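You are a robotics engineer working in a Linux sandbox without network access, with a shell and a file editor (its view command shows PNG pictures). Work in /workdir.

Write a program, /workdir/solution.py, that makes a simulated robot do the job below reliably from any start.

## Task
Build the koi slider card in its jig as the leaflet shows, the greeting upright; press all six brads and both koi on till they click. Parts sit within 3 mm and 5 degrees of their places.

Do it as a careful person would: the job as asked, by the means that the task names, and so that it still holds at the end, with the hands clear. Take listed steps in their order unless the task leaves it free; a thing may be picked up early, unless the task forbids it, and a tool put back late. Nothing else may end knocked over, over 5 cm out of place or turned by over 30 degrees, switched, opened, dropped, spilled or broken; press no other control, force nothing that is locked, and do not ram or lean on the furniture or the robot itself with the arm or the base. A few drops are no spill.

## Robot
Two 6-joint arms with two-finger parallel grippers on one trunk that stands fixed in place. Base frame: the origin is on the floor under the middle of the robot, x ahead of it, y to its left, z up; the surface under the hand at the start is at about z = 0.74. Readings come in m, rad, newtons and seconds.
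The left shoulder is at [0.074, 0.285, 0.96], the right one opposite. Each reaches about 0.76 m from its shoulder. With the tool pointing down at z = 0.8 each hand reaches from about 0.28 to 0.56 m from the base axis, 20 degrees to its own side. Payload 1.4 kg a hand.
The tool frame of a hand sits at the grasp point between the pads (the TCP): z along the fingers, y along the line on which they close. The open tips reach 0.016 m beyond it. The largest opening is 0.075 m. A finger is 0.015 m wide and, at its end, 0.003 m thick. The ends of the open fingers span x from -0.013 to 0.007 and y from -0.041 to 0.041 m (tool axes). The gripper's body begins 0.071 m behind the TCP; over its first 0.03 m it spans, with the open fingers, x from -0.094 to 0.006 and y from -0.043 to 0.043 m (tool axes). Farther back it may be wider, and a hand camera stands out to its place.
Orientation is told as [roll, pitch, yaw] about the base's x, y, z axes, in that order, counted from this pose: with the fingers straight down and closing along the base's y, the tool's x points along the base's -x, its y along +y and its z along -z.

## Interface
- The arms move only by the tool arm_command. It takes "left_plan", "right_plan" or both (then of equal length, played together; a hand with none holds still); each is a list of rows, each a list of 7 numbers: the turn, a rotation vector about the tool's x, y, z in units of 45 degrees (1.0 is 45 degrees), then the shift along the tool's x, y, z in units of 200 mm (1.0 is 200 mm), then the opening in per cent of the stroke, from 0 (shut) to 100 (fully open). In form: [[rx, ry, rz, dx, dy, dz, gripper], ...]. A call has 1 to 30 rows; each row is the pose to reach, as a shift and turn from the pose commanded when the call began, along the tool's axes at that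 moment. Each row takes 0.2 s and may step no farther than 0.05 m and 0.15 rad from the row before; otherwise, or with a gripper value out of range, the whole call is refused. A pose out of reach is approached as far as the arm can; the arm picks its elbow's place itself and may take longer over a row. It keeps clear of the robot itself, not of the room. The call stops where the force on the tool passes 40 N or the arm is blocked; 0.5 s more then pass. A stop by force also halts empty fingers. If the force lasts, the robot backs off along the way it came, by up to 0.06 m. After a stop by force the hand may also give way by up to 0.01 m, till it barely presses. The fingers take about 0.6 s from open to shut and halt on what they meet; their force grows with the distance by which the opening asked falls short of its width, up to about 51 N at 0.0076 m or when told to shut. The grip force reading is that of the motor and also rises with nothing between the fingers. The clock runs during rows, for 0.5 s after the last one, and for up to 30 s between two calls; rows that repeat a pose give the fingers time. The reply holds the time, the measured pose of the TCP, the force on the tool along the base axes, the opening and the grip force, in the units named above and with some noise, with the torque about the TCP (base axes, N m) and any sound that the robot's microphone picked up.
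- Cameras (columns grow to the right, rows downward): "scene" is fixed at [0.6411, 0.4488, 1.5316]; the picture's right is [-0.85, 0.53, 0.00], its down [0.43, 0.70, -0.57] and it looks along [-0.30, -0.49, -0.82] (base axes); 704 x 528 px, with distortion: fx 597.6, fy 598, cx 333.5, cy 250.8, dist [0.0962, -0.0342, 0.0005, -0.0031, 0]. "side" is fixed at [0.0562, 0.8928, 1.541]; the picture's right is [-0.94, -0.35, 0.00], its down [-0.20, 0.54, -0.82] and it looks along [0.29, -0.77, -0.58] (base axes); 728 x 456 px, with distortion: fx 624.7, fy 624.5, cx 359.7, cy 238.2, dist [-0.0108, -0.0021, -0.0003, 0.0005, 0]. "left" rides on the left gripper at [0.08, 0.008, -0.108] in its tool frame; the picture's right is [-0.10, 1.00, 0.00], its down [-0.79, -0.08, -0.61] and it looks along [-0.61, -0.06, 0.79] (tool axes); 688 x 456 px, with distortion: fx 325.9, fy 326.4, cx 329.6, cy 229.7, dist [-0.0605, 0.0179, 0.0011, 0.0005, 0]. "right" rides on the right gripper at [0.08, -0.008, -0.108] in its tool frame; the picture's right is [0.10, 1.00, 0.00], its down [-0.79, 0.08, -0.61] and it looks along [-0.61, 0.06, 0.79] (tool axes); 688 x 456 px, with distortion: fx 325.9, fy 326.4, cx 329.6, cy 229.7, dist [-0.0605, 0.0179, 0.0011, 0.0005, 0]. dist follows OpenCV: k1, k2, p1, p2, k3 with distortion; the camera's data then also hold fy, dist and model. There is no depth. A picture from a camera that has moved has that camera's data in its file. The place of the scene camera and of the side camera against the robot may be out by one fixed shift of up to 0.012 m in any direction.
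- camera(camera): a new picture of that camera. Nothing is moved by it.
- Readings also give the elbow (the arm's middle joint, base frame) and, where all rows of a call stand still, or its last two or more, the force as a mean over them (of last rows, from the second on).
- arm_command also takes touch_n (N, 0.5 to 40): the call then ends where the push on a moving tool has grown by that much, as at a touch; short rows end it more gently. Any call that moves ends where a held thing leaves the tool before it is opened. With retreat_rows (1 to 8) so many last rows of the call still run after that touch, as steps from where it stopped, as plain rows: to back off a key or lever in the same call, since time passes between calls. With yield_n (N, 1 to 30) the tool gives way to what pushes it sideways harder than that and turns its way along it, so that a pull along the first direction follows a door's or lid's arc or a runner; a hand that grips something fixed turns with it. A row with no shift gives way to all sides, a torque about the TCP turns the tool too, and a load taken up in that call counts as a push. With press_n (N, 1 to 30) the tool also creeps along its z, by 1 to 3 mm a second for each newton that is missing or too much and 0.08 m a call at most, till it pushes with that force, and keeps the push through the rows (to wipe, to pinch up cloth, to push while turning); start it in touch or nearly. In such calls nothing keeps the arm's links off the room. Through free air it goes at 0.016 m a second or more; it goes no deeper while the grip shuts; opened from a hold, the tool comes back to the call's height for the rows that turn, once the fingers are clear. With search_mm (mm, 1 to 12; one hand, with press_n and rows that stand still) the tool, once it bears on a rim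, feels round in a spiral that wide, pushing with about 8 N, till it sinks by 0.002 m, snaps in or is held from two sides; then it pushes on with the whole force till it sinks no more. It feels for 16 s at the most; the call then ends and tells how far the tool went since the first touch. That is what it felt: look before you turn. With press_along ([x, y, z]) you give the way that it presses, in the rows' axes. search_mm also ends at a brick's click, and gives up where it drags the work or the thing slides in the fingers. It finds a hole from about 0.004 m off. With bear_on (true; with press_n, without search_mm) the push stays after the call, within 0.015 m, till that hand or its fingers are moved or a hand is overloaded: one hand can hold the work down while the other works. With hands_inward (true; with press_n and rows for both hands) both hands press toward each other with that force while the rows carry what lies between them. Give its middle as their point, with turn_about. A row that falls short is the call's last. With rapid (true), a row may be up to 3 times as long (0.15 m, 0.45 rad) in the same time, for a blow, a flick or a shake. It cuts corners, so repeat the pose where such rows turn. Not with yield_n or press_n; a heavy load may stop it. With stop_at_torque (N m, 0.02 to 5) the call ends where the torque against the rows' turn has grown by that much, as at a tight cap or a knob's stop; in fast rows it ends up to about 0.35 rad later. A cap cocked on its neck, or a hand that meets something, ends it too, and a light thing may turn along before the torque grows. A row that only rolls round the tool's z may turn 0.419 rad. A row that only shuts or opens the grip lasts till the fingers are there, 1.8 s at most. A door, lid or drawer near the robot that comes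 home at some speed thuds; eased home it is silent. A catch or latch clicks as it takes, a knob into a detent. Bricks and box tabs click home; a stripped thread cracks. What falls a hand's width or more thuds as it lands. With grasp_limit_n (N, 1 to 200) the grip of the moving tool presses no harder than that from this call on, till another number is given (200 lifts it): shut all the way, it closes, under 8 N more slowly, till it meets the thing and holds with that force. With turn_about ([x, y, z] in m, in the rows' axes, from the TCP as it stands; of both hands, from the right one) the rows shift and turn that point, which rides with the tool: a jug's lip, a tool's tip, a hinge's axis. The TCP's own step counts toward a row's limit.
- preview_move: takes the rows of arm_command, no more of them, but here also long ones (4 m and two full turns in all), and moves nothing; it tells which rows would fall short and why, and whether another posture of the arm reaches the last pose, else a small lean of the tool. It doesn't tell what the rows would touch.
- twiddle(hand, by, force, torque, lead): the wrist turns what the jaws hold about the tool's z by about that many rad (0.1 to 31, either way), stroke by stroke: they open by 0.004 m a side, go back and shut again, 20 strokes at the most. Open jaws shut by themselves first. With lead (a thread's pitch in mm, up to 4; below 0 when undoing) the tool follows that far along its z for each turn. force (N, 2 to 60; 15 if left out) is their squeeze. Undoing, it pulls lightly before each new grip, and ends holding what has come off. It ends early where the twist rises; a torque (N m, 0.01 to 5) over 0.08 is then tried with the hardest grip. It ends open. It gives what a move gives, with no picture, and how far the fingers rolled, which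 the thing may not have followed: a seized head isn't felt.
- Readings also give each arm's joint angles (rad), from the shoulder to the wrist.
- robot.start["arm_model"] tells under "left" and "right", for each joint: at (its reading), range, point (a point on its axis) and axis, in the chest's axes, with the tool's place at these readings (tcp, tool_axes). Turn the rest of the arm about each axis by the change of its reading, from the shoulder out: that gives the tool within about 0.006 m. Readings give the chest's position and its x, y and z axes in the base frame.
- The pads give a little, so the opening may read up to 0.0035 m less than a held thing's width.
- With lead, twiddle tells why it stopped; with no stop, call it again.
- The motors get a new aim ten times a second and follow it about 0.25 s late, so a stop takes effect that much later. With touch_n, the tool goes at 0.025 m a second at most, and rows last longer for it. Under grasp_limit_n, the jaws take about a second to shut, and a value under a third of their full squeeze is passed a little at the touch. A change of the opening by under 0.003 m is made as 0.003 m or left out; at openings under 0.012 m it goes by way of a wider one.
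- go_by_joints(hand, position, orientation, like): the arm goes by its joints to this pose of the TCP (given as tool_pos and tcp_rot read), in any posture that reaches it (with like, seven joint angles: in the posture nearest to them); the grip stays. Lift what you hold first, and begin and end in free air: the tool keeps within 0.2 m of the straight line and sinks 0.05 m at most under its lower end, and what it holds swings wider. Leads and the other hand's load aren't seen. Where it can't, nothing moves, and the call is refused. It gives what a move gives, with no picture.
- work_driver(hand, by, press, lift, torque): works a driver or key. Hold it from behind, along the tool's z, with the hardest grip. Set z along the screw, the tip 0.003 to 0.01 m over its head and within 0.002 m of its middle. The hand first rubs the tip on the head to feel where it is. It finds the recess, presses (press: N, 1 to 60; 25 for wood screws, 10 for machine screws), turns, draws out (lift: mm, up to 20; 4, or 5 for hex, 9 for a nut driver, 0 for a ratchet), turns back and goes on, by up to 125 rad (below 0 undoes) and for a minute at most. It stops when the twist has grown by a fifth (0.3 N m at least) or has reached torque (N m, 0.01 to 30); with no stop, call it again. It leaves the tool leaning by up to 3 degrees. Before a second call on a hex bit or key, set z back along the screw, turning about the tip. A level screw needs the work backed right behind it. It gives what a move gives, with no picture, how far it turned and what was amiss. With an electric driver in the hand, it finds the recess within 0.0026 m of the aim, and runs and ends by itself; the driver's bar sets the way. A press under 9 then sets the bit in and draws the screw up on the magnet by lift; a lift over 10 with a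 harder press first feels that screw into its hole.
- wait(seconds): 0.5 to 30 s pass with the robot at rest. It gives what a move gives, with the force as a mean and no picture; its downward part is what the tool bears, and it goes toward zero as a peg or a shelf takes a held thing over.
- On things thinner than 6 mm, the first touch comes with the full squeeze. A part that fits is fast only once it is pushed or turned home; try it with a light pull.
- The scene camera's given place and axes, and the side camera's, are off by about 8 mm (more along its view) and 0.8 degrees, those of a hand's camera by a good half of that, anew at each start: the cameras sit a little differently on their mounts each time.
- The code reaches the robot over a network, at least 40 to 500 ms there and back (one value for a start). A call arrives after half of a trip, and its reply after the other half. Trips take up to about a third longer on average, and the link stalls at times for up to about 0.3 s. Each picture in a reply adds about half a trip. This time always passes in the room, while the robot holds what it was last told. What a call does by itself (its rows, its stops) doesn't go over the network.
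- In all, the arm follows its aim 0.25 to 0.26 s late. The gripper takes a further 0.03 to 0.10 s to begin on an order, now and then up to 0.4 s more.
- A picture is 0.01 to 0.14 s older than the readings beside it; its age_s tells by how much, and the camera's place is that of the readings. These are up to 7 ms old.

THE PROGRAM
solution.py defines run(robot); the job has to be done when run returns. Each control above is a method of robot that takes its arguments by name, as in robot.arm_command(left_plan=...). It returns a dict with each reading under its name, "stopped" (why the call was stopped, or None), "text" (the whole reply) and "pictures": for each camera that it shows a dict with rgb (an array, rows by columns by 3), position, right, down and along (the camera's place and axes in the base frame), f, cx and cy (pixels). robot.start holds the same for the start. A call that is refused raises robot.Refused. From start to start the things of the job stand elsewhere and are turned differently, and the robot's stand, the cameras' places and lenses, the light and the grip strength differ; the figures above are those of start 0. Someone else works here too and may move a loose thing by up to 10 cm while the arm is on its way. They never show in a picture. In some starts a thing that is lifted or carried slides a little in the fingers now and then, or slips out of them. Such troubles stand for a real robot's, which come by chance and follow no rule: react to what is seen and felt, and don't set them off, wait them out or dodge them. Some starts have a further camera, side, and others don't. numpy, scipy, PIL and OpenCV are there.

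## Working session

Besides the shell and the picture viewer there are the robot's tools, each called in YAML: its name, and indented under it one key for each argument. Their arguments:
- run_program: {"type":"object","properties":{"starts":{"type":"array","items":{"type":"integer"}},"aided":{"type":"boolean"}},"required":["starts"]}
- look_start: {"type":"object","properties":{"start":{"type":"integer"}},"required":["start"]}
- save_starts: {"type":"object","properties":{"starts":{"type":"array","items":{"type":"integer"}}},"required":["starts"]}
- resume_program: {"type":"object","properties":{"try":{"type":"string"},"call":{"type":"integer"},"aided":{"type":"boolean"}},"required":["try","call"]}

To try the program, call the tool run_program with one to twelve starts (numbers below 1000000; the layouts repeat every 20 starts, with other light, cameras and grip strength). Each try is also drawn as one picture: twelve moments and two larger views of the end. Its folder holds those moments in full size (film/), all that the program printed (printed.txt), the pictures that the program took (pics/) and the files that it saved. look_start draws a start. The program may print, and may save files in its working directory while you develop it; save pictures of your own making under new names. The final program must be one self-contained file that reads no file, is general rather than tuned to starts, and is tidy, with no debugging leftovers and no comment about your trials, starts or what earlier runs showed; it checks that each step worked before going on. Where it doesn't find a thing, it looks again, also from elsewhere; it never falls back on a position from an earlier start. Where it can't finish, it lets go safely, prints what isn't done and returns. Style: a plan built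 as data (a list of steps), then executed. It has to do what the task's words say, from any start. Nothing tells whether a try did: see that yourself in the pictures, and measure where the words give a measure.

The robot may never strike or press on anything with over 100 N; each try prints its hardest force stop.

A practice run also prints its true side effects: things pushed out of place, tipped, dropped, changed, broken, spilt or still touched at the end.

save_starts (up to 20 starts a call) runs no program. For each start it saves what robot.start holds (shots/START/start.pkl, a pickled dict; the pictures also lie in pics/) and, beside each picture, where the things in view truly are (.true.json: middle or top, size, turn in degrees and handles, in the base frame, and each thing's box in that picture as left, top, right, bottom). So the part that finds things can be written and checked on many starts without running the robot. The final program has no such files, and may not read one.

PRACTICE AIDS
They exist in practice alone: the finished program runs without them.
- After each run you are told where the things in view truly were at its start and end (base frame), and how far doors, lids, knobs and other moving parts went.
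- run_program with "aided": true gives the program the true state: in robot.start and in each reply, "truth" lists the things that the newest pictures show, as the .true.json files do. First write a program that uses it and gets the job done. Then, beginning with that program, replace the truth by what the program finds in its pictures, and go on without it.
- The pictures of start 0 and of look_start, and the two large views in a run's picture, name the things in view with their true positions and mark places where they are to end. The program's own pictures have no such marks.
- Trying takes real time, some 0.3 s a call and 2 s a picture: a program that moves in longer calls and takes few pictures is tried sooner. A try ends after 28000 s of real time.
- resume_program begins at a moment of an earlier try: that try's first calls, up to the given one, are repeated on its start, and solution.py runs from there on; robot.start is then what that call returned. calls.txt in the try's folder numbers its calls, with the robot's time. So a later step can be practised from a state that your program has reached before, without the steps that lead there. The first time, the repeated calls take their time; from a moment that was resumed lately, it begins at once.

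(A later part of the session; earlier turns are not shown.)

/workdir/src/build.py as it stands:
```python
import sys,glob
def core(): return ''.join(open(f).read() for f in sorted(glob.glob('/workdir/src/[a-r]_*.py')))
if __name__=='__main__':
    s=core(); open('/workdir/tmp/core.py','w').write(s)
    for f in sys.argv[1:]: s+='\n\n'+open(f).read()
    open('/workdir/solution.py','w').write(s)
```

```bash
cd /workdir/src; cat c_view.py
```

```text
# ---------------------------------------------------------------- pictures

def colour_gap(a, b):
    """How far apart two colours are, squared; brightness counts for less than hue."""
    d = np.log(a + 12) - np.log(b + 12)
    mean = d.mean(-1)
    return ((d - mean[..., None]) ** 2).sum(-1) / 0.16 ** 2 + (mean / 0.5) ** 2


def warmth(colours):
    """Gold mirrors its surroundings and lies in its own shadow: only this ratio sets it off."""
    return np.log((colours[..., 0] + 4) / (colours[..., 2] + 4))


def stencil(solids, names, yaw, grain, half):
    """A turned shape from above: each cell holds the number of its colour among the names."""
    cells = np.zeros((2 * half + 1,) * 2, np.uint8)
    for corners, colour in sorted(solids, key=lambda solid: solid[0][:, 2].max()):
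        if colour in names:
            flat = (put(frame(vector=(0, 0, yaw)), corners)[:, :2] / grain + half) * 16
            cv2.fillConvexPoly(cells, cv2.convexHull(flat.astype(np.int32)), names.index(colour) + 1, shift=4)
    return cells


@dataclass
class Fit:
    pose: np.ndarray
    information: np.ndarray
    seen: int
    support: float


class View:
    """A picture, freed of distortion, with its camera's pose in the board's frame."""
    MARGIN, NEAR = 20, 15
    INDEPENDENT = 50             # neighbouring edge points err alike: no more than so many count

    def __init__(self, picture):
        self.focal = np.array([picture['f'], picture.get('fy', picture['f'])])
        self.centre = np.array([picture['cx'], picture['cy']]) + self.MARGIN
        lens = np.diag([*self.focal, 1.0])
        ideal = lens.copy()
        lens[:2, 2], ideal[:2, 2] = self.centre - self.MARGIN, self.centre
        rows, columns = picture['rgb'].shape[:2]
        u, v = cv2.initUndistortRectifyMap(
            lens, np.array(picture.get('dist', [0] * 5), float), None, ideal,
            (columns + 2 * self.MARGIN, rows + 2 * self.MARGIN), cv2.CV_32FC1)
        smooth = cv2.GaussianBlur(picture['rgb'].astype(np.float32), (0, 0), 0.7)
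        self.image = cv2.remap(smooth, u, v, cv2.INTER_CUBIC, borderMode=cv2.BORDER_REPLICATE).clip(0)
        self.hidden = (u < 1) | (v < 1) | (u > columns - 2) | (v > rows - 2)
        self.pose = frame(np.array(picture['position']) * 1000, Rotation.from_matrix(
            np.array([picture['right'], picture['down'], picture['along']]).T).as_rotvec())

    def pixels(self, local):
        return local[..., :2] / np.maximum(local[..., 2:], 1) * self.focal + self.centre

    def project(self, points):
        return self.pixels(put(inv(self.pose), points))

    def sample(self, layer, pixels, mode=cv2.INTER_NEAREST):
        pixels = pixels.astype(np.float32)
        return cv2.remap(layer, pixels[..., 0], pixels[..., 1], mode, borderMode=cv2.BORDER_REPLICATE)

    def outline(self, local):
        """The corners on the outline of a convex solid, all in the camera's frame."""
        front = local[:, 2] > self.NEAR
        if not front.any():
            return local[:0]
        if not front.all():
            a, b = local[front][:, None], local[~front][None]
            cut = a + (b - a) * (a[..., 2:] - self.NEAR) / (a[..., 2:] - b[..., 2:])
            local = np.vstack([local[front], cut.reshape(-1, 3)])
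        return local[cv2.convexHull(self.pixels(local).astype(np.float32), returnPoints=False)[:, 0]]

    def draw(self, things):
        """The number of the solid that each pixel should show, and these solids, lowest first."""
        solids = [(put(thing.pose, corners), colour, thing)
                  for thing in things for corners, colour in thing.solids]
        solids.sort(key=lambda solid: solid[0][:, 2].max())
        numbers, drawn, to_camera = np.zeros(self.hidden.shape, np.uint8), [], inv(self.pose)
        for corners, colour, thing in solids:
            outline = self.outline(put(to_camera, corners))
            if len(outline) > 2:
                drawn.append((outline, colour, thing))
                cv2.fillConvexPoly(numbers, (self.pixels(outline) * 16).astype(np.int32), len(drawn), shift=4)
        colours = np.array([COLOURS['any']] + [COLOURS[solid[1]] for solid in drawn], np.float32)
        return numbers, drawn, colours

    def hide(self, thing):
        self.hidden |= cv2.dilate(self.draw([thing])[0], np.ones((5, 5))) > 0

    def balance(self, things):
        """Scales the colours so that the board has its known colour."""
        numbers, _, colours = self.draw(things)
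        wood = (colours == COLOURS['wood']).all(1)[numbers] & ~self.hidden
        if wood.sum() > 3000:
            self.image *= np.float32(COLOURS['wood']) / np.median(self.image[wood], 0)

    def edges(self, things, wanted):
        """Points on the visible outlines of the wanted things, their normals and the colours within and without."""
        numbers, drawn, colours = self.draw(things)
        points, normals, own = [np.zeros((0, 3))], [np.zeros((0, 2))], []
        for number, (a, _, thing) in enumerate(drawn, 1):
            if thing in wanted:
                b = np.roll(a, -1, 0)
                length = norm(b - a, axis=1)
                counts = length / np.clip(length / 8, 1 if len(wanted) == 1 else 2, 5)
                ends = np.cumsum(counts)
                at = np.arange(0.5, ends[-1])
                k = np.searchsorted(ends, at)
                points.append(b[k] - (b - a)[k] * ((ends[k] - at) / counts[k])[:, None])
                along = (self.pixels(b) - self.pixels(a))[k]
                normals.append(along[:, ::-1] * (1, -1) / norm(along, axis=1)[:, None])
                own += [number] * len(k)
        points, normals, own = np.vstack(points), np.vstack(normals), np.array(own, int)
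        if not len(own):
            return points, normals, points, points
        probes = self.pixels(points)[:, None] + normals[:, None] * np.array([-3, -1.5, 2, 3.5])[:, None]
        there = self.sample(numbers, probes)
        inner, outer = colours[own], colours[there[:, 2]]
        plain = there[:, 2] == there[:, 3]
        keep = ((there[:, 0] == own) & (there[:, 1] == own) & (there[:, 2:].max(1) < own)
                & (plain | (len(wanted) == 1)) & (colour_gap(inner, outer) > 1.5) & (norm(points, axis=1) < 520)
                & ~self.sample(self.hidden.view(np.uint8), probes).any(1))
        outer[~plain] = COLOURS['any']
        return put(self.pose, points[keep]), normals[keep], inner[keep], outer[keep]

    def seek(self, pixels, normals, inner, outer, reach):
        """How far along its normal each edge lies in the picture; nan where there is none."""
        along = np.arange(-reach - 3, reach + 3.01, 0.5)
        profile = self.sample(self.image, pixels[:, None] + normals[:, None] * along[:, None],
                              cv2.INTER_CUBIC).clip(0)
        unit = inner / norm(inner, axis=1)[:, None]
        hue = outer - unit * (outer * unit).sum(1)[:, None]
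        by_hue = (norm(hue, axis=1) > 25) & (np.minimum(inner.sum(1), outer.sum(1)) > 200)
        shadowed = profile[:, abs(along - 1) < 3].sum(2).min(1) < 0.55 * np.minimum(inner.sum(1), outer.sum(1))
        hue -= 0.2 * unit * (norm(hue, axis=1) * shadowed)[:, None]
        way = np.where(by_hue[:, None], hue, outer - inner)
        change, along = (profile[:, 2:] - profile[:, :-2])[:, 4:-4], along[5:-5]
        known = [(side != COLOURS['any']).any(1)[:, None] for side in (inner, outer)]
        slope = np.where(known[0] & known[1], np.einsum('ijk,ik->ij', change, way / (norm(way, axis=1)[:, None] + 1e-6)),
                         norm(change, axis=2))
        unlike = (colour_gap(profile[:, :-10], inner[:, None]) * known[0]
                  + colour_gap(profile[:, 10:], outer[:, None]) * known[1])
        gold = (inner == COLOURS['gold']).all(1)
        warm = warmth(profile[gold]).clip(None, 1.45)
        slope[gold] = 60 * (warm[:, :-2] - warm[:, 2:])[:, 4:-4]
        unlike[gold] = 40 * ((1.1 - warm[:, :-10]).clip(0) ** 2 + (warm[:, 10:] - 0.9).clip(0) ** 2)
        score = slope * np.exp(-0.15 * unlike - 0.5 * (along / reach) ** 2)
        peak = (slope[:, 1:-1] >= slope[:, :-2]) & (slope[:, 1:-1] > slope[:, 2:])
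        k, i = (score[:, 1:-1] * peak).argmax(1) + 1, np.arange(len(pixels))
        before, at, after = slope[i, k - 1], slope[i, k], slope[i, k + 1]
        offset = along[k] + 0.25 * (before - after) / np.minimum(before - 2 * at + after, -1e-6)
        return np.where(peak[i, k - 1] & (score[i, k] > 2), offset, np.nan)

    def fit(self, things, wanted, mover, doubt, reaches, prior=None):
        """Moves the mover (a thing or this view) till the wanted things' edges match the picture."""
        prior = mover.pose if prior is None else prior
        weight, sign = inv(doubt), -1 if mover is self else 1
        fit = Fit(mover.pose, np.zeros((6, 6)), 0, 0.0)
        for reach in reaches:
            points, normals, inner, outer = self.edges(things, wanted)
            if len(points) < 6:
                return Fit(mover.pose, np.zeros((6, 6)), len(points), 0.0)
            pixels = self.project(points)
            offset = self.seek(pixels, normals, inner, outer, reach)
            found = ~np.isnan(offset)
            normals, goal = normals[found], (pixels + normals * offset[:, None])[found]
            own = put(inv(mover.pose), points[found])
            for scale in np.geomspace(reach / 2, max(reach / 6, 0.5), 5):
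                where = points[found] if mover is self else put(mover.pose, own)
                local = put(inv(self.pose), where)
                error = ((self.pixels(local) - goal) * normals).sum(1)
                flat = normals * self.focal / local[:, 2:]
                slope = np.c_[flat, -(flat * local[:, :2]).sum(1) / local[:, 2]] @ self.pose[:3, :3].T
                slope = sign * np.c_[slope, np.cross(where - mover.pose[:3, 3], slope)]
                trust = 1 / (1 + (error / scale) ** 2) / (2 * scale) ** 2 / (1 + len(error) / self.INDEPENDENT)
                # Blur may swell or shrink an outline as a whole; that tells nothing of the pose.
                weighted = (slope - trust @ slope / (trust.sum() + 3)).T * trust
                information = weighted @ slope
                step = np.linalg.solve(information + weight, weight @ gap(mover.pose, prior) - weighted @ error)
                mover.pose = moved(mover.pose, step)
            fit = Fit(mover.pose, information, len(points), (np.abs(error) < 1.2).sum() / len(points))
        return fit

    def brads(self, known):
        """Yields each patch of gold that is the size of a brad and none of the known things: its place and outline."""
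        gold = cv2.morphologyEx(np.uint8(warmth(self.image) > 1), cv2.MORPH_OPEN, np.ones((3, 3)))
        numbers, drawn, _ = self.draw(known)
        explained = np.array([False] + [thing.kind in ('brad', 'koi') for _, _, thing in drawn])[numbers]
        rim = cv2.morphologyEx(np.uint8(numbers > 0), cv2.MORPH_GRADIENT, np.ones((7, 7)))
        _, _, sizes, middles = cv2.connectedComponentsWithStats(gold)
        for middle in middles[1:][sizes[1:, 4] > 40]:
            ray = self.pose[:3, :3] @ (*(middle - self.centre) / self.focal, 1)
            depth = -self.pose[2, 3] / ray[2]
            if 50 < depth < 400 and not explained[int(middle[1]), int(middle[0])]:
                outline = self.tangents(middle, depth / self.focal[0], rim)
                if outline:
                    yield self.pose[:3, 3] + depth * ray, outline

    def tangents(self, middle, grain, rim):
        """Planes that touch the patch of gold round this pixel: their normals, offsets and weights; or None.

        Those on the board's rim count for little, as it may cut the patch off.
        """
        grid = np.arange(-14, 14.1, 0.2)
        pixels = middle + np.stack(np.meshgrid(grid, grid), -1) / grain
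        gold = warmth(self.sample(self.image, pixels, cv2.INTER_CUBIC).clip(0)) > 1
        labels = cv2.connectedComponents(np.uint8(gold))[1]
        blob = gold & (labels == np.bincount(labels[45:-45, 45:-45].ravel(), gold[45:-45, 45:-45].ravel()).argmax())
        unclear = self.sample(self.hidden.view(np.uint8), pixels) > 0
        unclear[[0, -1]] = unclear[:, [0, -1]] = True
        if not 80 < blob.sum() * 0.2 ** 2 < 380 or unclear[cv2.dilate(np.uint8(blob), np.ones((7, 7))) > 0].any():
            return None
        ways = ring(1)
        touches = pixels[blob][(pixels[blob] @ ways.T).argmax(0)]
        normals = np.c_[ways, -((touches - self.centre) / self.focal * ways).sum(1)] @ self.pose[:3, :3].T
        normals /= norm(normals, axis=1)[:, None]
        own = 0.7 * grain + 3.0 * self.sample(rim, touches[None])[0]
        doubt = np.diag(own ** 2) + 0.5 ** 2 * normals @ normals.T + grain ** 2
        return normals, normals @ self.pose[:3, 3], inv(np.linalg.cholesky(doubt))

    def reading_way(self, pose):
        """Above 0 if the gaps between the banner's words lie as this pose has it, below 0 if the other way round."""
        ys = np.arange(-60, 60.1, 0.5)
        pixels = self.project(put(pose, np.stack(np.broadcast_arrays(np.linspace(-3, 3, 13), ys[:, None], 3), -1)))
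        if self.sample(self.hidden.view(np.uint8), pixels).any():
            return 0.0
        light = np.log(self.sample(self.image, pixels, cv2.INTER_LINEAR).mean((1, 2)) + 1)
        spaces = np.convolve(light, np.ones(7) / 7, 'same') - np.convolve(light, np.ones(25) / 25, 'same')
        places = np.multiply.outer((1, -1), WORD_GAPS)[:, None] + np.arange(-4, 4.1, 0.5)[:, None]
        forward, backward = np.interp(places, ys, spaces).mean(2).max(1)
        return forward - backward

    def plan_view(self, area, height, grain):
        """A grid on a level plane: its x and y, its pixels, their colours and which are in sight."""
        xs, ys = (np.arange(low, high, grain) for low, high in area)
        pixels = self.project(np.stack(np.broadcast_arrays(xs, ys[:, None], height), -1))
        return (xs, ys, pixels, self.sample(self.image, pixels, cv2.INTER_LINEAR),
                self.sample(self.hidden.view(np.uint8), pixels) == 0)

    def find_card(self, area, yaws):
        """How well and where the bare card matches best, whatever the light."""
        def hues(colours):
            logs = np.log(np.float32(colours) + 12)
            return logs - 0.7 * logs.mean(-1, keepdims=True)
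        xs, ys, _, seen, visible = self.plan_view(area, CARD_TOP, 3)
        seen[~visible] = np.median(seen[visible], 0) if visible.any() else 0
        names, half, hits = ['white', 'mint', 'teal', 'blue', 'amber'], 42, []
        palette = hues([COLOURS[name] for name in ['wood'] + names])
        for yaw in yaws:
            score = cv2.matchTemplate(hues(seen), palette[stencil(card(), names, yaw, 3, half)], cv2.TM_CCOEFF_NORMED)
            _, best, _, (i, j) = cv2.minMaxLoc(score * visible[half:-half, half:-half])
            hits.append((best, frame((xs[i + half], ys[j + half], 0), (0, 0, yaw))))
        return max(hits, key=lambda hit: hit[0])

    def spot(self, solids, known, height, area, yaws, grain):
        """Poses at which a level shape explains the picture better than the known things, best first."""
        corners = np.vstack([corners for corners, _ in solids])
        xs, ys, pixels, seen, visible = self.plan_view(area, height + corners[:, 2].mean(), grain)
        numbers, _, colours = self.draw(known)
        expected = colours[self.sample(numbers, pixels)]
        unexplained = np.minimum(colour_gap(seen, expected), 8)
        names = list(dict.fromkeys(colour for _, colour in solids if colour not in ('any', 'shade', 'peach')))
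        evidence = []
        for colour in np.float32([COLOURS[name] for name in names]):
            gain = unexplained - np.minimum(colour_gap(seen, colour), 8)
            evidence.append(np.clip(gain / np.clip(colour_gap(expected, colour), 1.5, 5), -1, 1) * visible)
        half, scores = int((norm(corners[:, :2], axis=1).max() + 8) / grain), []
        for yaw in yaws:
            shape = stencil(solids, names, yaw, grain, half)
            inner, outer = (cv2.dilate(shape, np.ones((2 * int(mm / grain) + 1,) * 2)) > 0 for mm in (3, 7))
            around = np.float32(outer & ~inner)
            score = -cv2.filter2D(evidence[0].clip(0), -1, around / around.sum())
            for number, layer in enumerate(evidence, 1):
                score += cv2.filter2D(layer, -1, np.float32(shape == number) / np.count_nonzero(shape))
            scores.append(score)
        best, which = np.max(scores, 0), np.argmax(scores, 0)
        peaks = np.argwhere((best == cv2.dilate(best, np.ones((int(14 / grain),) * 2))) & (best > 0.25))
        return [frame((xs[i], ys[j], height), (0, 0, yaws[which[j, i]]))
                for j, i in sorted(peaks, key=lambda peak: -best[tuple(peak)])[:10]]
```

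```bash
cd /workdir/src; python3 build.py ../tmp/dev.py ../tmp/x_job.py; cat ../tmp/tr.sh ../tmp/brief.sh ../tmp/lg.sh
```

```text
#!/bin/bash
# tr.sh RUN : troubles of all starts of a run
for d in /workdir/runs/$1_start*; do echo "-- $(basename $d) $(grep -c 'not done' $d/log.txt) left; $(tail -1 $d/log.txt)"; grep -E "PRINT|Traceback|Error|no move" $d/log.txt | grep -v "not done" | sed 's/PRINT //; s/the commanded pose.*//; s/(stopped in row//; s/ was stopped//' | uniq -f1 | cut -c1-${2:-130} | head -${3:-14}; done
#!/bin/bash
# brief.sh DIR : steps, moves, troubles
grep -E "#####|===|PRINT|Traceback|Error|>> .*(stop|reach|thud|left the)|cpu" /workdir/runs/$1/log.txt | cut -c1-${2:-200}
#!/bin/bash
# lg.sh DIR from to [all]
awk -v a=$2 -v b=$3 '$1>=a && $1<=b' /workdir/runs/$1/log.txt | { [ -n "$4" ] && cat || grep -v "stops so far: [0-9]*\(, the hardest at [0-9]* N\)\?$\| cam \|update missing\|grip 75\|PRINT"; } | sed 's/  */ /g; s/the commanded pose.*//; s/ moved / mv /; s/TRUE-est/T/' | cut -c1-150
```

run_program:
  starts: [121,122,124,125,127,129,130,132,138,131,134,137]
  aided: true

```text
start 121: the program ran to its end; ended at 1107 s after 824 calls; force stops 0; side effects: none; picture: runs/037_start121/film.png
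truly, at the start (base frame, m): black spacer strip middle [0.559, -0.15, 0.761], turned -90.0 degrees; black spacer strip middle [0.511, -0.15, 0.761], turned -90.0 degrees; black spacer strip middle [0.463, -0.15, 0.761], turned -90.0 degrees; mint green inked band middle [0.472, 0.34, 0.76], turned -90.0 degrees; teal inked band middle [0.397, 0.34, 0.76], turned -90.0 degrees; blue inked band middle [0.547, 0.34, 0.76], turned -90.0 degrees; greeting banner middle [0.327, 0.34, 0.76], turned -90.0 degrees; lily pad middle [0.327, -0.095, 0.76], turned -90.0 degrees; white slider middle [0.437, 0.221, 0.755], turned -16.0 degrees; lily pad middle [0.327, -0.195, 0.76], turned -90.0 degrees; white slider middle [0.373, 0.09, 0.755], turned 66.0 degrees; orange koi middle [0.397, -0.092, 0.761], turned -90.0 degrees; orange koi middle [0.397, -0.192, 0.761], turned -90.0 degrees; gold brad middle [0.288, 0.333, 0.754], turned 72.0 degrees; gold brad middle [0.381, 0.017, 0.754], turned -44.0 degrees; gold brad middle [0.579, 0.181, 0.754], turned -37.0 degrees
truly, at the end (base frame, m): black spacer strip middle [0.442, 0.095, 0.754], turned -90.0 degrees; black spacer strip middle [0.487, 0.096, 0.754], turned -90.0 degrees; black spacer strip middle [0.531, 0.095, 0.754], turned -91.0 degrees; mint green inked band middle [0.531, 0.095, 0.757], turned -90.0 degrees; teal inked band middle [0.487, 0.095, 0.757], turned -90.0 degrees; blue inked band middle [0.442, 0.096, 0.757], turned -90.0 degrees; greeting banner middle [0.442, 0.095, 0.76], turned -90.0 degrees; lily pad middle [0.531, 0.169, 0.76], turned -90.0 degrees; white slider middle [0.509, 0.095, 0.758], turned -91.0 degrees; lily pad middle [0.53, 0.021, 0.76], turned -91.0 degrees; white slider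 middle [0.464, 0.096, 0.758], turned 79.0 degrees; orange koi middle [0.397, -0.092, 0.761], turned -90.0 degrees; gold brad middle [0.531, 0.021, 0.768], turned -80.0 degrees; gold brad middle [0.531, 0.169, 0.768], turned -73.0 degrees; gold brad middle [0.487, 0.021, 0.765], turned -68.0 degrees; gold brad middle [0.487, 0.169, 0.765], turned -128.0 degrees

start 122: the program ran to its end; ended at 1432 s after 1067 calls; force stops 0; side effects: none; picture: runs/037_start122/film.png
truly, at the start (base frame, m): black spacer strip middle [0.459, -0.3, 0.761], turned -90.0 degrees; black spacer strip middle [0.411, -0.3, 0.761], turned -90.0 degrees; black spacer strip middle [0.363, -0.3, 0.761], turned -90.0 degrees; mint green inked band middle [0.372, 0.19, 0.76], turned -90.0 degrees; teal inked band middle [0.297, 0.19, 0.76], turned -90.0 degrees; blue inked band middle [0.447, 0.19, 0.76], turned -90.0 degrees; greeting banner middle [0.227, 0.19, 0.76], turned -90.0 degrees; lily pad middle [0.227, -0.245, 0.76], turned -90.0 degrees; white slider middle [0.27, 0.017, 0.755], turned 124.0 degrees; lily pad middle [0.227, -0.345, 0.76], turned -90.0 degrees; white slider middle [0.27, -0.095, 0.755], turned -90.0 degrees; orange koi middle [0.297, -0.242, 0.761], turned -90.0 degrees; orange koi middle [0.297, -0.342, 0.761], turned -90.0 degrees; gold brad middle [0.169, -0.03, 0.745], turned -104.0 degrees; gold brad middle [0.182, -0.296, 0.754], turned -109.0 degrees; gold brad middle [0.221, -0.101, 0.754], turned 60.0 degrees
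truly, at the end (base frame, m): black spacer strip middle [0.342, -0.055, 0.754], turned -90.0 degrees; black spacer strip middle [0.387, -0.055, 0.754], turned -90.0 degrees; black spacer strip middle [0.432, -0.055, 0.754], turned -90.0 degrees; mint green inked band middle [0.431, -0.056, 0.757], turned -90.0 degrees; teal inked band middle [0.387, -0.055, 0.757], turned -90.0 degrees; blue inked band middle [0.342, -0.056, 0.757], turned -90.0 degrees; greeting banner middle [0.342, -0.055, 0.76], turned -90.0 degrees; lily pad middle [0.431, -0.129, 0.76], turned -90.0 degrees; white slider middle [0.366, -0.055, 0.758], turned 89.0 degrees; lily pad middle [0.431, 0.019, 0.76], turned -91.0 degrees; white slider middle [0.41, -0.056, 0.758], turned -105.0 degrees; orange koi middle [0.41, -0.053, 0.764], turned -91.0 degrees; orange koi middle [0.366, -0.053, 0.764], turned -91.0 degrees; gold brad middle [0.343, -0.129, 0.768], turned -75.0 degrees; gold brad middle [0.343, 0.019, 0.768], turned -139.0 degrees; gold brad middle [0.387, -0.129, 0.765], turned 45.0 degrees

start 124: the program ran to its end; ended at 1548 s after 1018 calls; force stops 0; side effects: none; picture: runs/037_start124/film.png
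truly, at the start (base frame, m): black spacer strip middle [0.609, -0.25, 0.761], turned -90.0 degrees; black spacer strip middle [0.561, -0.25, 0.761], turned -90.0 degrees; black spacer strip middle [0.513, -0.25, 0.761], turned -90.0 degrees; mint green inked band middle [0.522, 0.24, 0.76], turned -90.0 degrees; teal inked band middle [0.447, 0.24, 0.76], turned -90.0 degrees; blue inked band middle [0.597, 0.24, 0.76], turned -90.0 degrees; greeting banner middle [0.377, 0.24, 0.76], turned -90.0 degrees; lily pad middle [0.377, -0.195, 0.76], turned -90.0 degrees; white slider middle [0.417, 0.092, 0.755], turned -78.0 degrees; lily pad middle [0.377, -0.295, 0.76], turned -90.0 degrees; white slider middle [0.42, -0.045, 0.755], turned -90.0 degrees; orange koi middle [0.447, -0.192, 0.761], turned -90.0 degrees; orange koi middle [0.447, -0.292, 0.761], turned -90.0 degrees; gold brad middle [0.341, 0.33, 0.754], turned -94.0 degrees; gold brad middle [0.475, -0.141, 0.754], turned -89.0 degrees; gold brad middle [0.61, 0.124, 0.754], turned 113.0 degrees
truly, at the end (base frame, m): black spacer strip middle [0.493, -0.006, 0.754], turned -90.0 degrees; black spacer strip middle [0.582, -0.005, 0.754], turned -90.0 degrees; black spacer strip middle [0.538, -0.006, 0.754], turned -90.0 degrees; mint green inked band middle [0.581, -0.005, 0.757], turned -90.0 degrees; teal inked band middle [0.538, -0.005, 0.757], turned -90.0 degrees; blue inked band middle [0.494, -0.005, 0.757], turned -90.0 degrees; greeting banner middle [0.494, -0.005, 0.76], turned -90.0 degrees; lily pad middle [0.581, 0.069, 0.76], turned -90.0 degrees; white slider middle [0.56, -0.006, 0.758], turned -93.0 degrees; lily pad middle [0.581, -0.079, 0.76], turned -92.0 degrees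; white slider middle [0.516, -0.009, 0.758], turned -58.0 degrees; orange koi middle [0.56, -0.003, 0.764], turned -91.0 degrees; orange koi middle [0.516, -0.006, 0.764], turned -90.0 degrees; gold brad middle [0.581, 0.069, 0.768], turned -65.0 degrees; gold brad middle [0.493, 0.069, 0.768], turned -30.0 degrees; gold brad middle [0.537, 0.069, 0.765], turned 98.0 degrees

start 125: the program ran to its end; ended at 1715 s after 1018 calls; force stops 0; side effects: none; picture: runs/037_start125/film.png
truly, at the start (base frame, m): black spacer strip middle [0.559, -0.25, 0.761], turned -90.0 degrees; black spacer strip middle [0.511, -0.25, 0.761], turned -90.0 degrees; black spacer strip middle [0.463, -0.25, 0.761], turned -90.0 degrees; mint green inked band middle [0.472, 0.24, 0.76], turned -90.0 degrees; teal inked band middle [0.397, 0.24, 0.76], turned -90.0 degrees; blue inked band middle [0.547, 0.24, 0.76], turned -90.0 degrees; greeting banner middle [0.327, 0.24, 0.76], turned -90.0 degrees; lily pad middle [0.327, -0.195, 0.76], turned -90.0 degrees; white slider middle [0.434, 0.119, 0.755], turned 15.0 degrees; lily pad middle [0.327, -0.295, 0.76], turned -90.0 degrees; white slider middle [0.387, -0.009, 0.755], turned 152.0 degrees; orange koi middle [0.397, -0.192, 0.761], turned -90.0 degrees; orange koi middle [0.397, -0.292, 0.761], turned -90.0 degrees; gold brad middle [0.351, 0.081, 0.754], turned 116.0 degrees; gold brad middle [0.521, 0.12, 0.754], turned 100.0 degrees; gold brad middle [0.386, -0.107, 0.754], turned 65.0 degrees
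truly, at the end (base frame, m): black spacer strip middle [0.444, -0.004, 0.754], turned -90.0 degrees; black spacer strip middle [0.532, -0.005, 0.754], turned -90.0 degrees; black spacer strip middle [0.488, -0.004, 0.754], turned -90.0 degrees; mint green inked band middle [0.532, -0.005, 0.757], turned -90.0 degrees; teal inked band middle [0.488, -0.006, 0.757], turned -90.0 degrees; blue inked band middle [0.443, -0.006, 0.757], turned -90.0 degrees; greeting banner middle [0.444, -0.006, 0.76], turned -90.0 degrees; lily pad middle [0.532, 0.069, 0.76], turned -93.0 degrees; white slider middle [0.467, -0.005, 0.758], turned 118.0 degrees; lily pad middle [0.532, -0.079, 0.76], turned -90.0 degrees; white slider middle [0.509, -0.004, 0.758], turned -178.0 degrees; orange koi middle [0.509, -0.001, 0.764], turned -90.0 degrees; orange koi middle [0.467, -0.003, 0.764], turned -91.0 degrees; gold brad middle [0.532, 0.069, 0.768], turned 71.0 degrees; gold brad middle [0.488, 0.069, 0.765], turned -80.0 degrees; gold brad middle [0.487, -0.079, 0.765], turned -28.0 degrees

start 127: the program ran to its end; ended at 715 s after 329 calls; force stops 0; side effects: none; picture: runs/037_start127/film.png
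truly, at the start (base frame, m): black spacer strip middle [0.559, -0.25, 0.761], turned -90.0 degrees; black spacer strip middle [0.511, -0.25, 0.761], turned -90.0 degrees; black spacer strip middle [0.463, -0.25, 0.761], turned -90.0 degrees; mint green inked band middle [0.472, 0.24, 0.76], turned -90.0 degrees; teal inked band middle [0.397, 0.24, 0.76], turned -90.0 degrees; blue inked band middle [0.547, 0.24, 0.76], turned -90.0 degrees; greeting banner middle [0.327, 0.24, 0.76], turned -90.0 degrees; lily pad middle [0.327, -0.195, 0.76], turned -90.0 degrees; white slider middle [0.376, -0.004, 0.755], turned -80.0 degrees; lily pad middle [0.327, -0.295, 0.76], turned -90.0 degrees; white slider middle [0.371, 0.116, 0.755], turned 54.0 degrees; orange koi middle [0.397, -0.192, 0.761], turned -90.0 degrees; orange koi middle [0.397, -0.292, 0.761], turned -90.0 degrees; gold brad middle [0.26, 0.156, 0.745], turned 17.0 degrees; gold brad middle [0.265, -0.024, 0.745], turned 124.0 degrees; gold brad middle [0.268, 0.365, 0.745], turned 74.0 degrees
truly, at the end (base frame, m): black spacer strip middle [0.444, -0.005, 0.754], turned -90.0 degrees; black spacer strip middle [0.532, -0.006, 0.754], turned -90.0 degrees; black spacer strip middle [0.487, -0.005, 0.754], turned -90.0 degrees; mint green inked band middle [0.532, -0.006, 0.757], turned -90.0 degrees; teal inked band middle [0.488, -0.006, 0.757], turned -90.0 degrees; blue inked band middle [0.547, 0.24, 0.76], turned -90.0 degrees; greeting banner middle [0.327, 0.24, 0.76], turned -90.0 degrees; lily pad middle [0.327, -0.195, 0.76], turned -90.0 degrees; white slider middle [0.508, -0.006, 0.758], turned -49.0 degrees; lily pad middle [0.327, -0.295, 0.76], turned -90.0 degrees; white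 slider middle [0.465, -0.006, 0.758], turned 142.0 degrees; orange koi middle [0.397, -0.193, 0.761], turned -90.0 degrees; orange koi middle [0.397, -0.293, 0.761], turned -90.0 degrees; gold brad middle [0.26, 0.156, 0.745], turned 17.0 degrees; gold brad middle [0.265, -0.024, 0.745], turned 124.0 degrees; gold brad middle [0.268, 0.365, 0.745], turned 74.0 degrees

start 129: the program ran to its end; ended at 1494 s after 917 calls; force stops 0; side effects: none; picture: runs/037_start129/film.png
truly, at the start (base frame, m): black spacer strip middle [0.609, -0.1, 0.761], turned -90.0 degrees; black spacer strip middle [0.561, -0.1, 0.761], turned -90.0 degrees; black spacer strip middle [0.513, -0.1, 0.761], turned -90.0 degrees; mint green inked band middle [0.522, 0.39, 0.76], turned -90.0 degrees; teal inked band middle [0.447, 0.39, 0.76], turned -90.0 degrees; blue inked band middle [0.597, 0.39, 0.76], turned -90.0 degrees; greeting banner middle [0.377, 0.39, 0.76], turned -90.0 degrees; lily pad middle [0.377, -0.045, 0.76], turned -90.0 degrees; white slider middle [0.437, 0.223, 0.755], turned 17.0 degrees; lily pad middle [0.377, -0.145, 0.76], turned -90.0 degrees; white slider middle [0.42, 0.105, 0.755], turned -90.0 degrees; orange koi middle [0.447, -0.042, 0.761], turned -90.0 degrees; orange koi middle [0.447, -0.142, 0.761], turned -90.0 degrees; gold brad middle [0.318, 0.266, 0.749], turned 120.0 degrees; gold brad middle [0.379, 0.175, 0.754], turned 165.0 degrees; gold brad middle [0.33, -0.071, 0.754], turned -134.0 degrees
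truly, at the end (base frame, m): black spacer strip middle [0.494, 0.145, 0.754], turned -90.0 degrees; black spacer strip middle [0.538, 0.145, 0.754], turned -90.0 degrees; black spacer strip middle [0.582, 0.144, 0.754], turned -90.0 degrees; mint green inked band middle [0.582, 0.144, 0.757], turned -90.0 degrees; teal inked band middle [0.538, 0.145, 0.757], turned -90.0 degrees; blue inked band middle [0.493, 0.145, 0.757], turned -90.0 degrees; greeting banner middle [0.494, 0.144, 0.76], turned -90.0 degrees; lily pad middle [0.581, 0.219, 0.76], turned -89.0 degrees; white slider middle [0.515, 0.146, 0.758], turned 61.0 degrees; lily pad middle [0.582, 0.071, 0.76], turned -89.0 degrees; white slider middle [0.56, 0.147, 0.758], turned 28.0 degrees; orange koi middle [0.56, 0.15, 0.764], turned -90.0 degrees; orange koi middle [0.515, 0.149, 0.764], turned -91.0 degrees; gold brad middle [0.493, 0.071, 0.768], turned 154.0 degrees; gold brad middle [0.581, 0.219, 0.768], turned -75.0 degrees; gold brad middle [0.581, 0.071, 0.768], turned -73.0 degrees

start 130: the program ran to its end; ended at 1432 s after 835 calls; force stops 0; side effects: none; picture: runs/037_start130/film.png
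truly, at the start (base frame, m): black spacer strip middle [0.609, -0.15, 0.761], turned -90.0 degrees; black spacer strip middle [0.561, -0.15, 0.761], turned -90.0 degrees; black spacer strip middle [0.513, -0.15, 0.761], turned -90.0 degrees; mint green inked band middle [0.522, 0.34, 0.76], turned -90.0 degrees; teal inked band middle [0.447, 0.34, 0.76], turned -90.0 degrees; blue inked band middle [0.597, 0.34, 0.76], turned -90.0 degrees; greeting banner middle [0.377, 0.34, 0.76], turned -90.0 degrees; lily pad middle [0.377, -0.095, 0.76], turned -90.0 degrees; white slider middle [0.471, 0.217, 0.755], turned 87.0 degrees; lily pad middle [0.377, -0.195, 0.76], turned -90.0 degrees; white slider middle [0.424, 0.2, 0.755], turned 141.0 degrees; orange koi middle [0.447, -0.092, 0.761], turned -90.0 degrees; orange koi middle [0.447, -0.192, 0.761], turned -90.0 degrees; gold brad middle [0.312, 0.014, 0.745], turned 26.0 degrees; gold brad middle [0.441, 0.015, 0.754], turned 126.0 degrees; gold brad middle [0.328, 0.3, 0.754], turned 139.0 degrees
truly, at the end (base frame, m): black spacer strip middle [0.494, 0.097, 0.754], turned -90.0 degrees; black spacer strip middle [0.537, 0.097, 0.754], turned -90.0 degrees; black spacer strip middle [0.581, 0.097, 0.754], turned -90.0 degrees; mint green inked band middle [0.582, 0.095, 0.757], turned -90.0 degrees; teal inked band middle [0.537, 0.096, 0.757], turned -90.0 degrees; blue inked band middle [0.494, 0.096, 0.757], turned -90.0 degrees; greeting banner middle [0.492, 0.096, 0.76], turned -90.0 degrees; lily pad middle [0.581, 0.171, 0.76], turned -86.0 degrees; white slider middle [0.516, 0.096, 0.758], turned 177.0 degrees; lily pad middle [0.581, 0.023, 0.76], turned -90.0 degrees; white slider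 middle [0.56, 0.097, 0.758], turned -174.0 degrees; orange koi middle [0.447, -0.092, 0.761], turned -90.0 degrees; orange koi middle [0.47, -0.21, 0.753], turned -144.0 degrees; gold brad middle [0.493, 0.17, 0.768], turned 11.0 degrees; gold brad middle [0.581, 0.022, 0.768], turned 126.0 degrees; gold brad middle [0.537, 0.17, 0.765], turned -131.0 degrees

start 132: the program ran to its end; ended at 1592 s after 1082 calls; force stops 0; side effects: none; picture: runs/037_start132/film.png
truly, at the start (base frame, m): black spacer strip middle [0.559, -0.2, 0.761], turned -90.0 degrees; black spacer strip middle [0.511, -0.2, 0.761], turned -90.0 degrees; black spacer strip middle [0.463, -0.2, 0.761], turned -90.0 degrees; mint green inked band middle [0.472, 0.29, 0.76], turned -90.0 degrees; teal inked band middle [0.397, 0.29, 0.76], turned -90.0 degrees; blue inked band middle [0.547, 0.29, 0.76], turned -90.0 degrees; greeting banner middle [0.327, 0.29, 0.76], turned -90.0 degrees; lily pad middle [0.327, -0.145, 0.76], turned -90.0 degrees; white slider middle [0.391, 0.158, 0.755], turned 1.0 degrees; lily pad middle [0.327, -0.245, 0.76], turned -90.0 degrees; white slider middle [0.371, 0.117, 0.755], turned 75.0 degrees; orange koi middle [0.397, -0.142, 0.761], turned -90.0 degrees; orange koi middle [0.397, -0.242, 0.761], turned -90.0 degrees; gold brad middle [0.295, -0.015, 0.754], turned -146.0 degrees; gold brad middle [0.266, -0.169, 0.745], turned 38.0 degrees; gold brad middle [0.282, -0.063, 0.754], turned 31.0 degrees
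truly, at the end (base frame, m): black spacer strip middle [0.442, 0.046, 0.754], turned -90.0 degrees; black spacer strip middle [0.487, 0.046, 0.754], turned -90.0 degrees; black spacer strip middle [0.531, 0.044, 0.754], turned -90.0 degrees; mint green inked band middle [0.531, 0.044, 0.757], turned -90.0 degrees; teal inked band middle [0.487, 0.045, 0.757], turned -90.0 degrees; blue inked band middle [0.442, 0.045, 0.757], turned -90.0 degrees; greeting banner middle [0.442, 0.045, 0.76], turned -90.0 degrees; lily pad middle [0.531, 0.119, 0.76], turned -90.0 degrees; white slider middle [0.508, 0.045, 0.758], turned -105.0 degrees; lily pad middle [0.531, -0.029, 0.76], turned -90.0 degrees; white slider middle [0.465, 0.047, 0.758], turned 15.0 degrees; orange koi middle [0.508, 0.048, 0.764], turned -91.0 degrees; orange koi middle [0.465, 0.049, 0.764], turned -91.0 degrees; gold brad middle [0.531, 0.119, 0.768], turned 155.0 degrees; gold brad middle [0.487, -0.029, 0.765], turned 145.0 degrees; gold brad middle [0.487, 0.119, 0.765], turned 46.0 degrees

start 138: the program ran to its end; ended at 1324 s after 876 calls; force stops 0; side effects: none; picture: runs/037_start138/film.png
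truly, at the start (base frame, m): black spacer strip middle [0.509, -0.3, 0.761], turned -90.0 degrees; black spacer strip middle [0.461, -0.3, 0.761], turned -90.0 degrees; black spacer strip middle [0.413, -0.3, 0.761], turned -90.0 degrees; mint green inked band middle [0.422, 0.19, 0.76], turned -90.0 degrees; teal inked band middle [0.347, 0.19, 0.76], turned -90.0 degrees; blue inked band middle [0.497, 0.19, 0.76], turned -90.0 degrees; greeting banner middle [0.277, 0.19, 0.76], turned -90.0 degrees; lily pad middle [0.277, -0.245, 0.76], turned -90.0 degrees; white slider middle [0.33, 0.044, 0.755], turned -132.0 degrees; lily pad middle [0.277, -0.345, 0.76], turned -90.0 degrees; white slider middle [0.32, -0.095, 0.755], turned -90.0 degrees; orange koi middle [0.347, -0.242, 0.761], turned -90.0 degrees; orange koi middle [0.347, -0.342, 0.761], turned -90.0 degrees; gold brad middle [0.235, 0.224, 0.754], turned 127.0 degrees; gold brad middle [0.219, 0.107, 0.748], turned 111.0 degrees; gold brad middle [0.278, -0.07, 0.754], turned 76.0 degrees
truly, at the end (base frame, m): black spacer strip middle [0.482, -0.054, 0.754], turned -90.0 degrees; mint green inked band middle [0.481, -0.054, 0.757], turned -90.0 degrees; teal inked band middle [0.437, -0.055, 0.757], turned -90.0 degrees; blue inked band middle [0.393, -0.055, 0.757], turned -89.0 degrees; greeting banner middle [0.393, -0.055, 0.76], turned -90.0 degrees; lily pad middle [0.482, -0.128, 0.76], turned -90.0 degrees; white slider middle [0.461, -0.054, 0.758], turned 153.0 degrees; lily pad middle [0.481, 0.02, 0.76], turned -90.0 degrees; white slider middle [0.416, -0.054, 0.758], turned -90.0 degrees; orange koi middle [0.461, -0.052, 0.764], turned -91.0 degrees; orange koi middle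 [0.416, -0.052, 0.764], turned -91.0 degrees; gold brad middle [0.393, 0.019, 0.768], turned 5.0 degrees; gold brad middle [0.393, -0.129, 0.768], turned -69.0 degrees; gold brad middle [0.481, 0.019, 0.768], turned -163.0 degrees; gold brad middle [0.437, -0.129, 0.765], turned -121.0 degrees; gold brad middle [0.437, 0.019, 0.765], turned 65.0 degrees

start 131: the program ran to its end; ended at 1858 s after 1192 calls; force stops 0; side effects: none; picture: runs/037_start131/film.png
truly, at the start (base frame, m): black spacer strip middle [0.609, -0.3, 0.761], turned -90.0 degrees; black spacer strip middle [0.561, -0.3, 0.761], turned -90.0 degrees; black spacer strip middle [0.513, -0.3, 0.761], turned -90.0 degrees; mint green inked band middle [0.522, 0.19, 0.76], turned -90.0 degrees; teal inked band middle [0.447, 0.19, 0.76], turned -90.0 degrees; blue inked band middle [0.597, 0.19, 0.76], turned -90.0 degrees; greeting banner middle [0.377, 0.19, 0.76], turned -90.0 degrees; lily pad middle [0.377, -0.245, 0.76], turned -90.0 degrees; white slider middle [0.42, -0.015, 0.755], turned -90.0 degrees; lily pad middle [0.377, -0.345, 0.76], turned -90.0 degrees; white slider middle [0.423, -0.125, 0.755], turned 96.0 degrees; orange koi middle [0.447, -0.242, 0.761], turned -90.0 degrees; orange koi middle [0.447, -0.342, 0.761], turned -90.0 degrees; gold brad middle [0.364, 0.031, 0.754], turned 139.0 degrees; gold brad middle [0.369, -0.198, 0.754], turned 54.0 degrees; gold brad middle [0.329, 0.06, 0.754], turned 67.0 degrees
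truly, at the end (base frame, m): black spacer strip middle [0.493, -0.055, 0.754], turned -90.0 degrees; black spacer strip middle [0.538, -0.055, 0.754], turned -90.0 degrees; black spacer strip middle [0.582, -0.055, 0.754], turned -90.0 degrees; mint green inked band middle [0.582, -0.055, 0.757], turned -90.0 degrees; teal inked band middle [0.538, -0.055, 0.757], turned -90.0 degrees; blue inked band middle [0.493, -0.056, 0.757], turned -90.0 degrees; greeting banner middle [0.493, -0.055, 0.76], turned -90.0 degrees; lily pad middle [0.581, 0.019, 0.76], turned -91.0 degrees; white slider middle [0.516, -0.055, 0.758], turned -134.0 degrees; lily pad middle [0.582, -0.13, 0.76], turned -93.0 degrees; white slider middle [0.559, -0.056, 0.758], turned 50.0 degrees; orange koi middle [0.516, -0.052, 0.764], turned -90.0 degrees; orange koi middle [0.559, -0.053, 0.764], turned -90.0 degrees; gold brad middle [0.581, 0.019, 0.768], turned 126.0 degrees; gold brad middle [0.581, -0.129, 0.768], turned 54.0 degrees; gold brad middle [0.537, -0.13, 0.765], turned 142.0 degrees

start 134: the program ran to its end; ended at 1246 s after 906 calls; force stops 0; side effects: none; picture: runs/037_start134/film.png
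truly, at the start (base frame, m): black spacer strip middle [0.509, -0.3, 0.761], turned -90.0 degrees; black spacer strip middle [0.461, -0.3, 0.761], turned -90.0 degrees; black spacer strip middle [0.413, -0.3, 0.761], turned -90.0 degrees; mint green inked band middle [0.422, 0.19, 0.76], turned -90.0 degrees; teal inked band middle [0.347, 0.19, 0.76], turned -90.0 degrees; blue inked band middle [0.497, 0.19, 0.76], turned -90.0 degrees; greeting banner middle [0.277, 0.19, 0.76], turned -90.0 degrees; lily pad middle [0.277, -0.245, 0.76], turned -90.0 degrees; white slider middle [0.336, 0.022, 0.755], turned -60.0 degrees; lily pad middle [0.277, -0.345, 0.76], turned -90.0 degrees; white slider middle [0.32, -0.095, 0.755], turned -90.0 degrees; orange koi middle [0.347, -0.242, 0.761], turned -90.0 degrees; orange koi middle [0.347, -0.342, 0.761], turned -90.0 degrees; gold brad middle [0.205, 0.003, 0.745], turned 17.0 degrees; gold brad middle [0.229, -0.061, 0.754], turned -74.0 degrees; gold brad middle [0.33, -0.179, 0.754], turned 6.0 degrees
truly, at the end (base frame, m): black spacer strip middle [0.392, -0.056, 0.754], turned -90.0 degrees; black spacer strip middle [0.437, -0.055, 0.754], turned -90.0 degrees; black spacer strip middle [0.481, -0.054, 0.754], turned -90.0 degrees; mint green inked band middle [0.48, -0.054, 0.757], turned -90.0 degrees; teal inked band middle [0.436, -0.056, 0.757], turned -90.0 degrees; blue inked band middle [0.392, -0.056, 0.757], turned -90.0 degrees; greeting banner middle [0.392, -0.056, 0.76], turned -90.0 degrees; lily pad middle [0.481, -0.128, 0.76], turned -90.0 degrees; white slider middle [0.458, -0.056, 0.758], turned -15.0 degrees; lily pad middle [0.48, 0.02, 0.76], turned -90.0 degrees; white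 slider middle [0.416, -0.055, 0.758], turned -105.0 degrees; orange koi middle [0.458, -0.053, 0.764], turned -91.0 degrees; orange koi middle [0.416, -0.053, 0.764], turned -90.0 degrees; gold brad middle [0.393, -0.129, 0.768], turned -65.0 degrees; gold brad middle [0.393, 0.019, 0.768], turned -164.0 degrees; gold brad middle [0.481, -0.129, 0.768], turned -21.0 degrees
solution.py:1625: UserWarning: Gimbal lock detected. Setting third angle to zero since it is not possible to uniquely determine all angles.
  return parts and next_move(self, parts, seat)

start 137: the program ran to its end; ended at 1441 s after 923 calls; force stops 0; side effects: none; picture: runs/037_start137/film.png
truly, at the start (base frame, m): black spacer strip middle [0.559, -0.1, 0.761], turned -90.0 degrees; black spacer strip middle [0.511, -0.1, 0.761], turned -90.0 degrees; black spacer strip middle [0.463, -0.1, 0.761], turned -90.0 degrees; mint green inked band middle [0.472, 0.39, 0.76], turned -90.0 degrees; teal inked band middle [0.397, 0.39, 0.76], turned -90.0 degrees; blue inked band middle [0.547, 0.39, 0.76], turned -90.0 degrees; greeting banner middle [0.327, 0.39, 0.76], turned -90.0 degrees; lily pad middle [0.327, -0.045, 0.76], turned -90.0 degrees; white slider middle [0.377, 0.259, 0.755], turned 159.0 degrees; lily pad middle [0.327, -0.145, 0.76], turned -90.0 degrees; white slider middle [0.38, 0.2, 0.755], turned 20.0 degrees; orange koi middle [0.397, -0.042, 0.761], turned -90.0 degrees; orange koi middle [0.397, -0.142, 0.761], turned -90.0 degrees; gold brad middle [0.265, 0.445, 0.745], turned 126.0 degrees; gold brad middle [0.6, 0.134, 0.745], turned 14.0 degrees; gold brad middle [0.263, 0.292, 0.745], turned 45.0 degrees
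truly, at the end (base frame, m): black spacer strip middle [0.443, 0.145, 0.754], turned -90.0 degrees; black spacer strip middle [0.488, 0.144, 0.754], turned -90.0 degrees; black spacer strip middle [0.532, 0.145, 0.754], turned -90.0 degrees; mint green inked band middle [0.532, 0.145, 0.757], turned -90.0 degrees; teal inked band middle [0.487, 0.145, 0.757], turned -90.0 degrees; blue inked band middle [0.444, 0.145, 0.757], turned -90.0 degrees; greeting banner middle [0.444, 0.145, 0.76], turned -90.0 degrees; lily pad middle [0.531, 0.219, 0.76], turned -90.0 degrees; white slider middle [0.509, 0.146, 0.758], turned 98.0 degrees; lily pad middle [0.532, 0.071, 0.76], turned -98.0 degrees; white slider middle [0.467, 0.145, 0.758], turned 5.0 degrees; orange koi middle [0.509, 0.148, 0.764], turned -90.0 degrees; orange koi middle [0.467, 0.147, 0.764], turned -91.0 degrees; gold brad middle [0.443, 0.219, 0.768], turned 111.0 degrees; gold brad middle [0.487, 0.219, 0.765], turned -1.0 degrees; gold brad middle [0.531, 0.071, 0.768], turned -90.0 degrees
```

```bash
cd /workdir/tmp; ./tr.sh 037
```

```text
-- 037_start121 0 left; 824 cpu 66 real 1194
824 press brad on the near right pin: the right arm  3 (right hand): the held thing left the tool; 
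824 Traceback (most recent call last):
IndexError: only integers, slices (`:`), ellipsis (`...`), numpy.newaxis (`None`) and integer or boolean arrays are valid indices
824 EXC    self.let_go(arm)
IndexError: only integers, slices (`:`), ellipsis (`...`), numpy.newaxis (`None`) and integer or boolean arrays are valid indices
-- 037_start122 0 left; 1067 cpu 87 real 1743
908 press koi on the near slider: the koi does not click
-- 037_start124 1 left; 1018 cpu 132 real 1707
-- 037_start125 0 left; 1018 cpu 98 real 1709
601 press brad on the middle right pin: the brad does not click
-- 037_start127 15 left; 329 cpu 148 real 685
313 lay teal band on the middle strip: the teal band does not sit right
324 === no move teal band
-- 037_start129 0 left; 917 cpu 99 real 1581
-- 037_start130 5 left; 835 cpu 267 real 1585
636 press brad on the middle right pin: the brad does not click
751 press brad on the near right pin: the brad is not where it was
817 press brad on the near right pin: the board is not in sight
821 press brad on the near right pin: the brad is not where it was
825 press brad on the near right pin: the board is not in sight
829 press brad on the near right pin: the brad is not where it was
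-- 037_start131 0 left; 1192 cpu 156 real 1965
795 press brad on the near right pin: the brad does not click
-- 037_start132 0 left; 1082 cpu 147 real 1709
283 lay teal band on the middle strip: the left arm  3 (left hand): the held thing left the tool; 
-- 037_start134 0 left; 906 cpu 79 real 1418
-- 037_start137 0 left; 923 cpu 99 real 1524
484 press brad on the far right pin: the brad is not where it was
844 press koi on the near slider: the koi is not where it was
-- 037_start138 0 left; 876 cpu 89 real 1379
```

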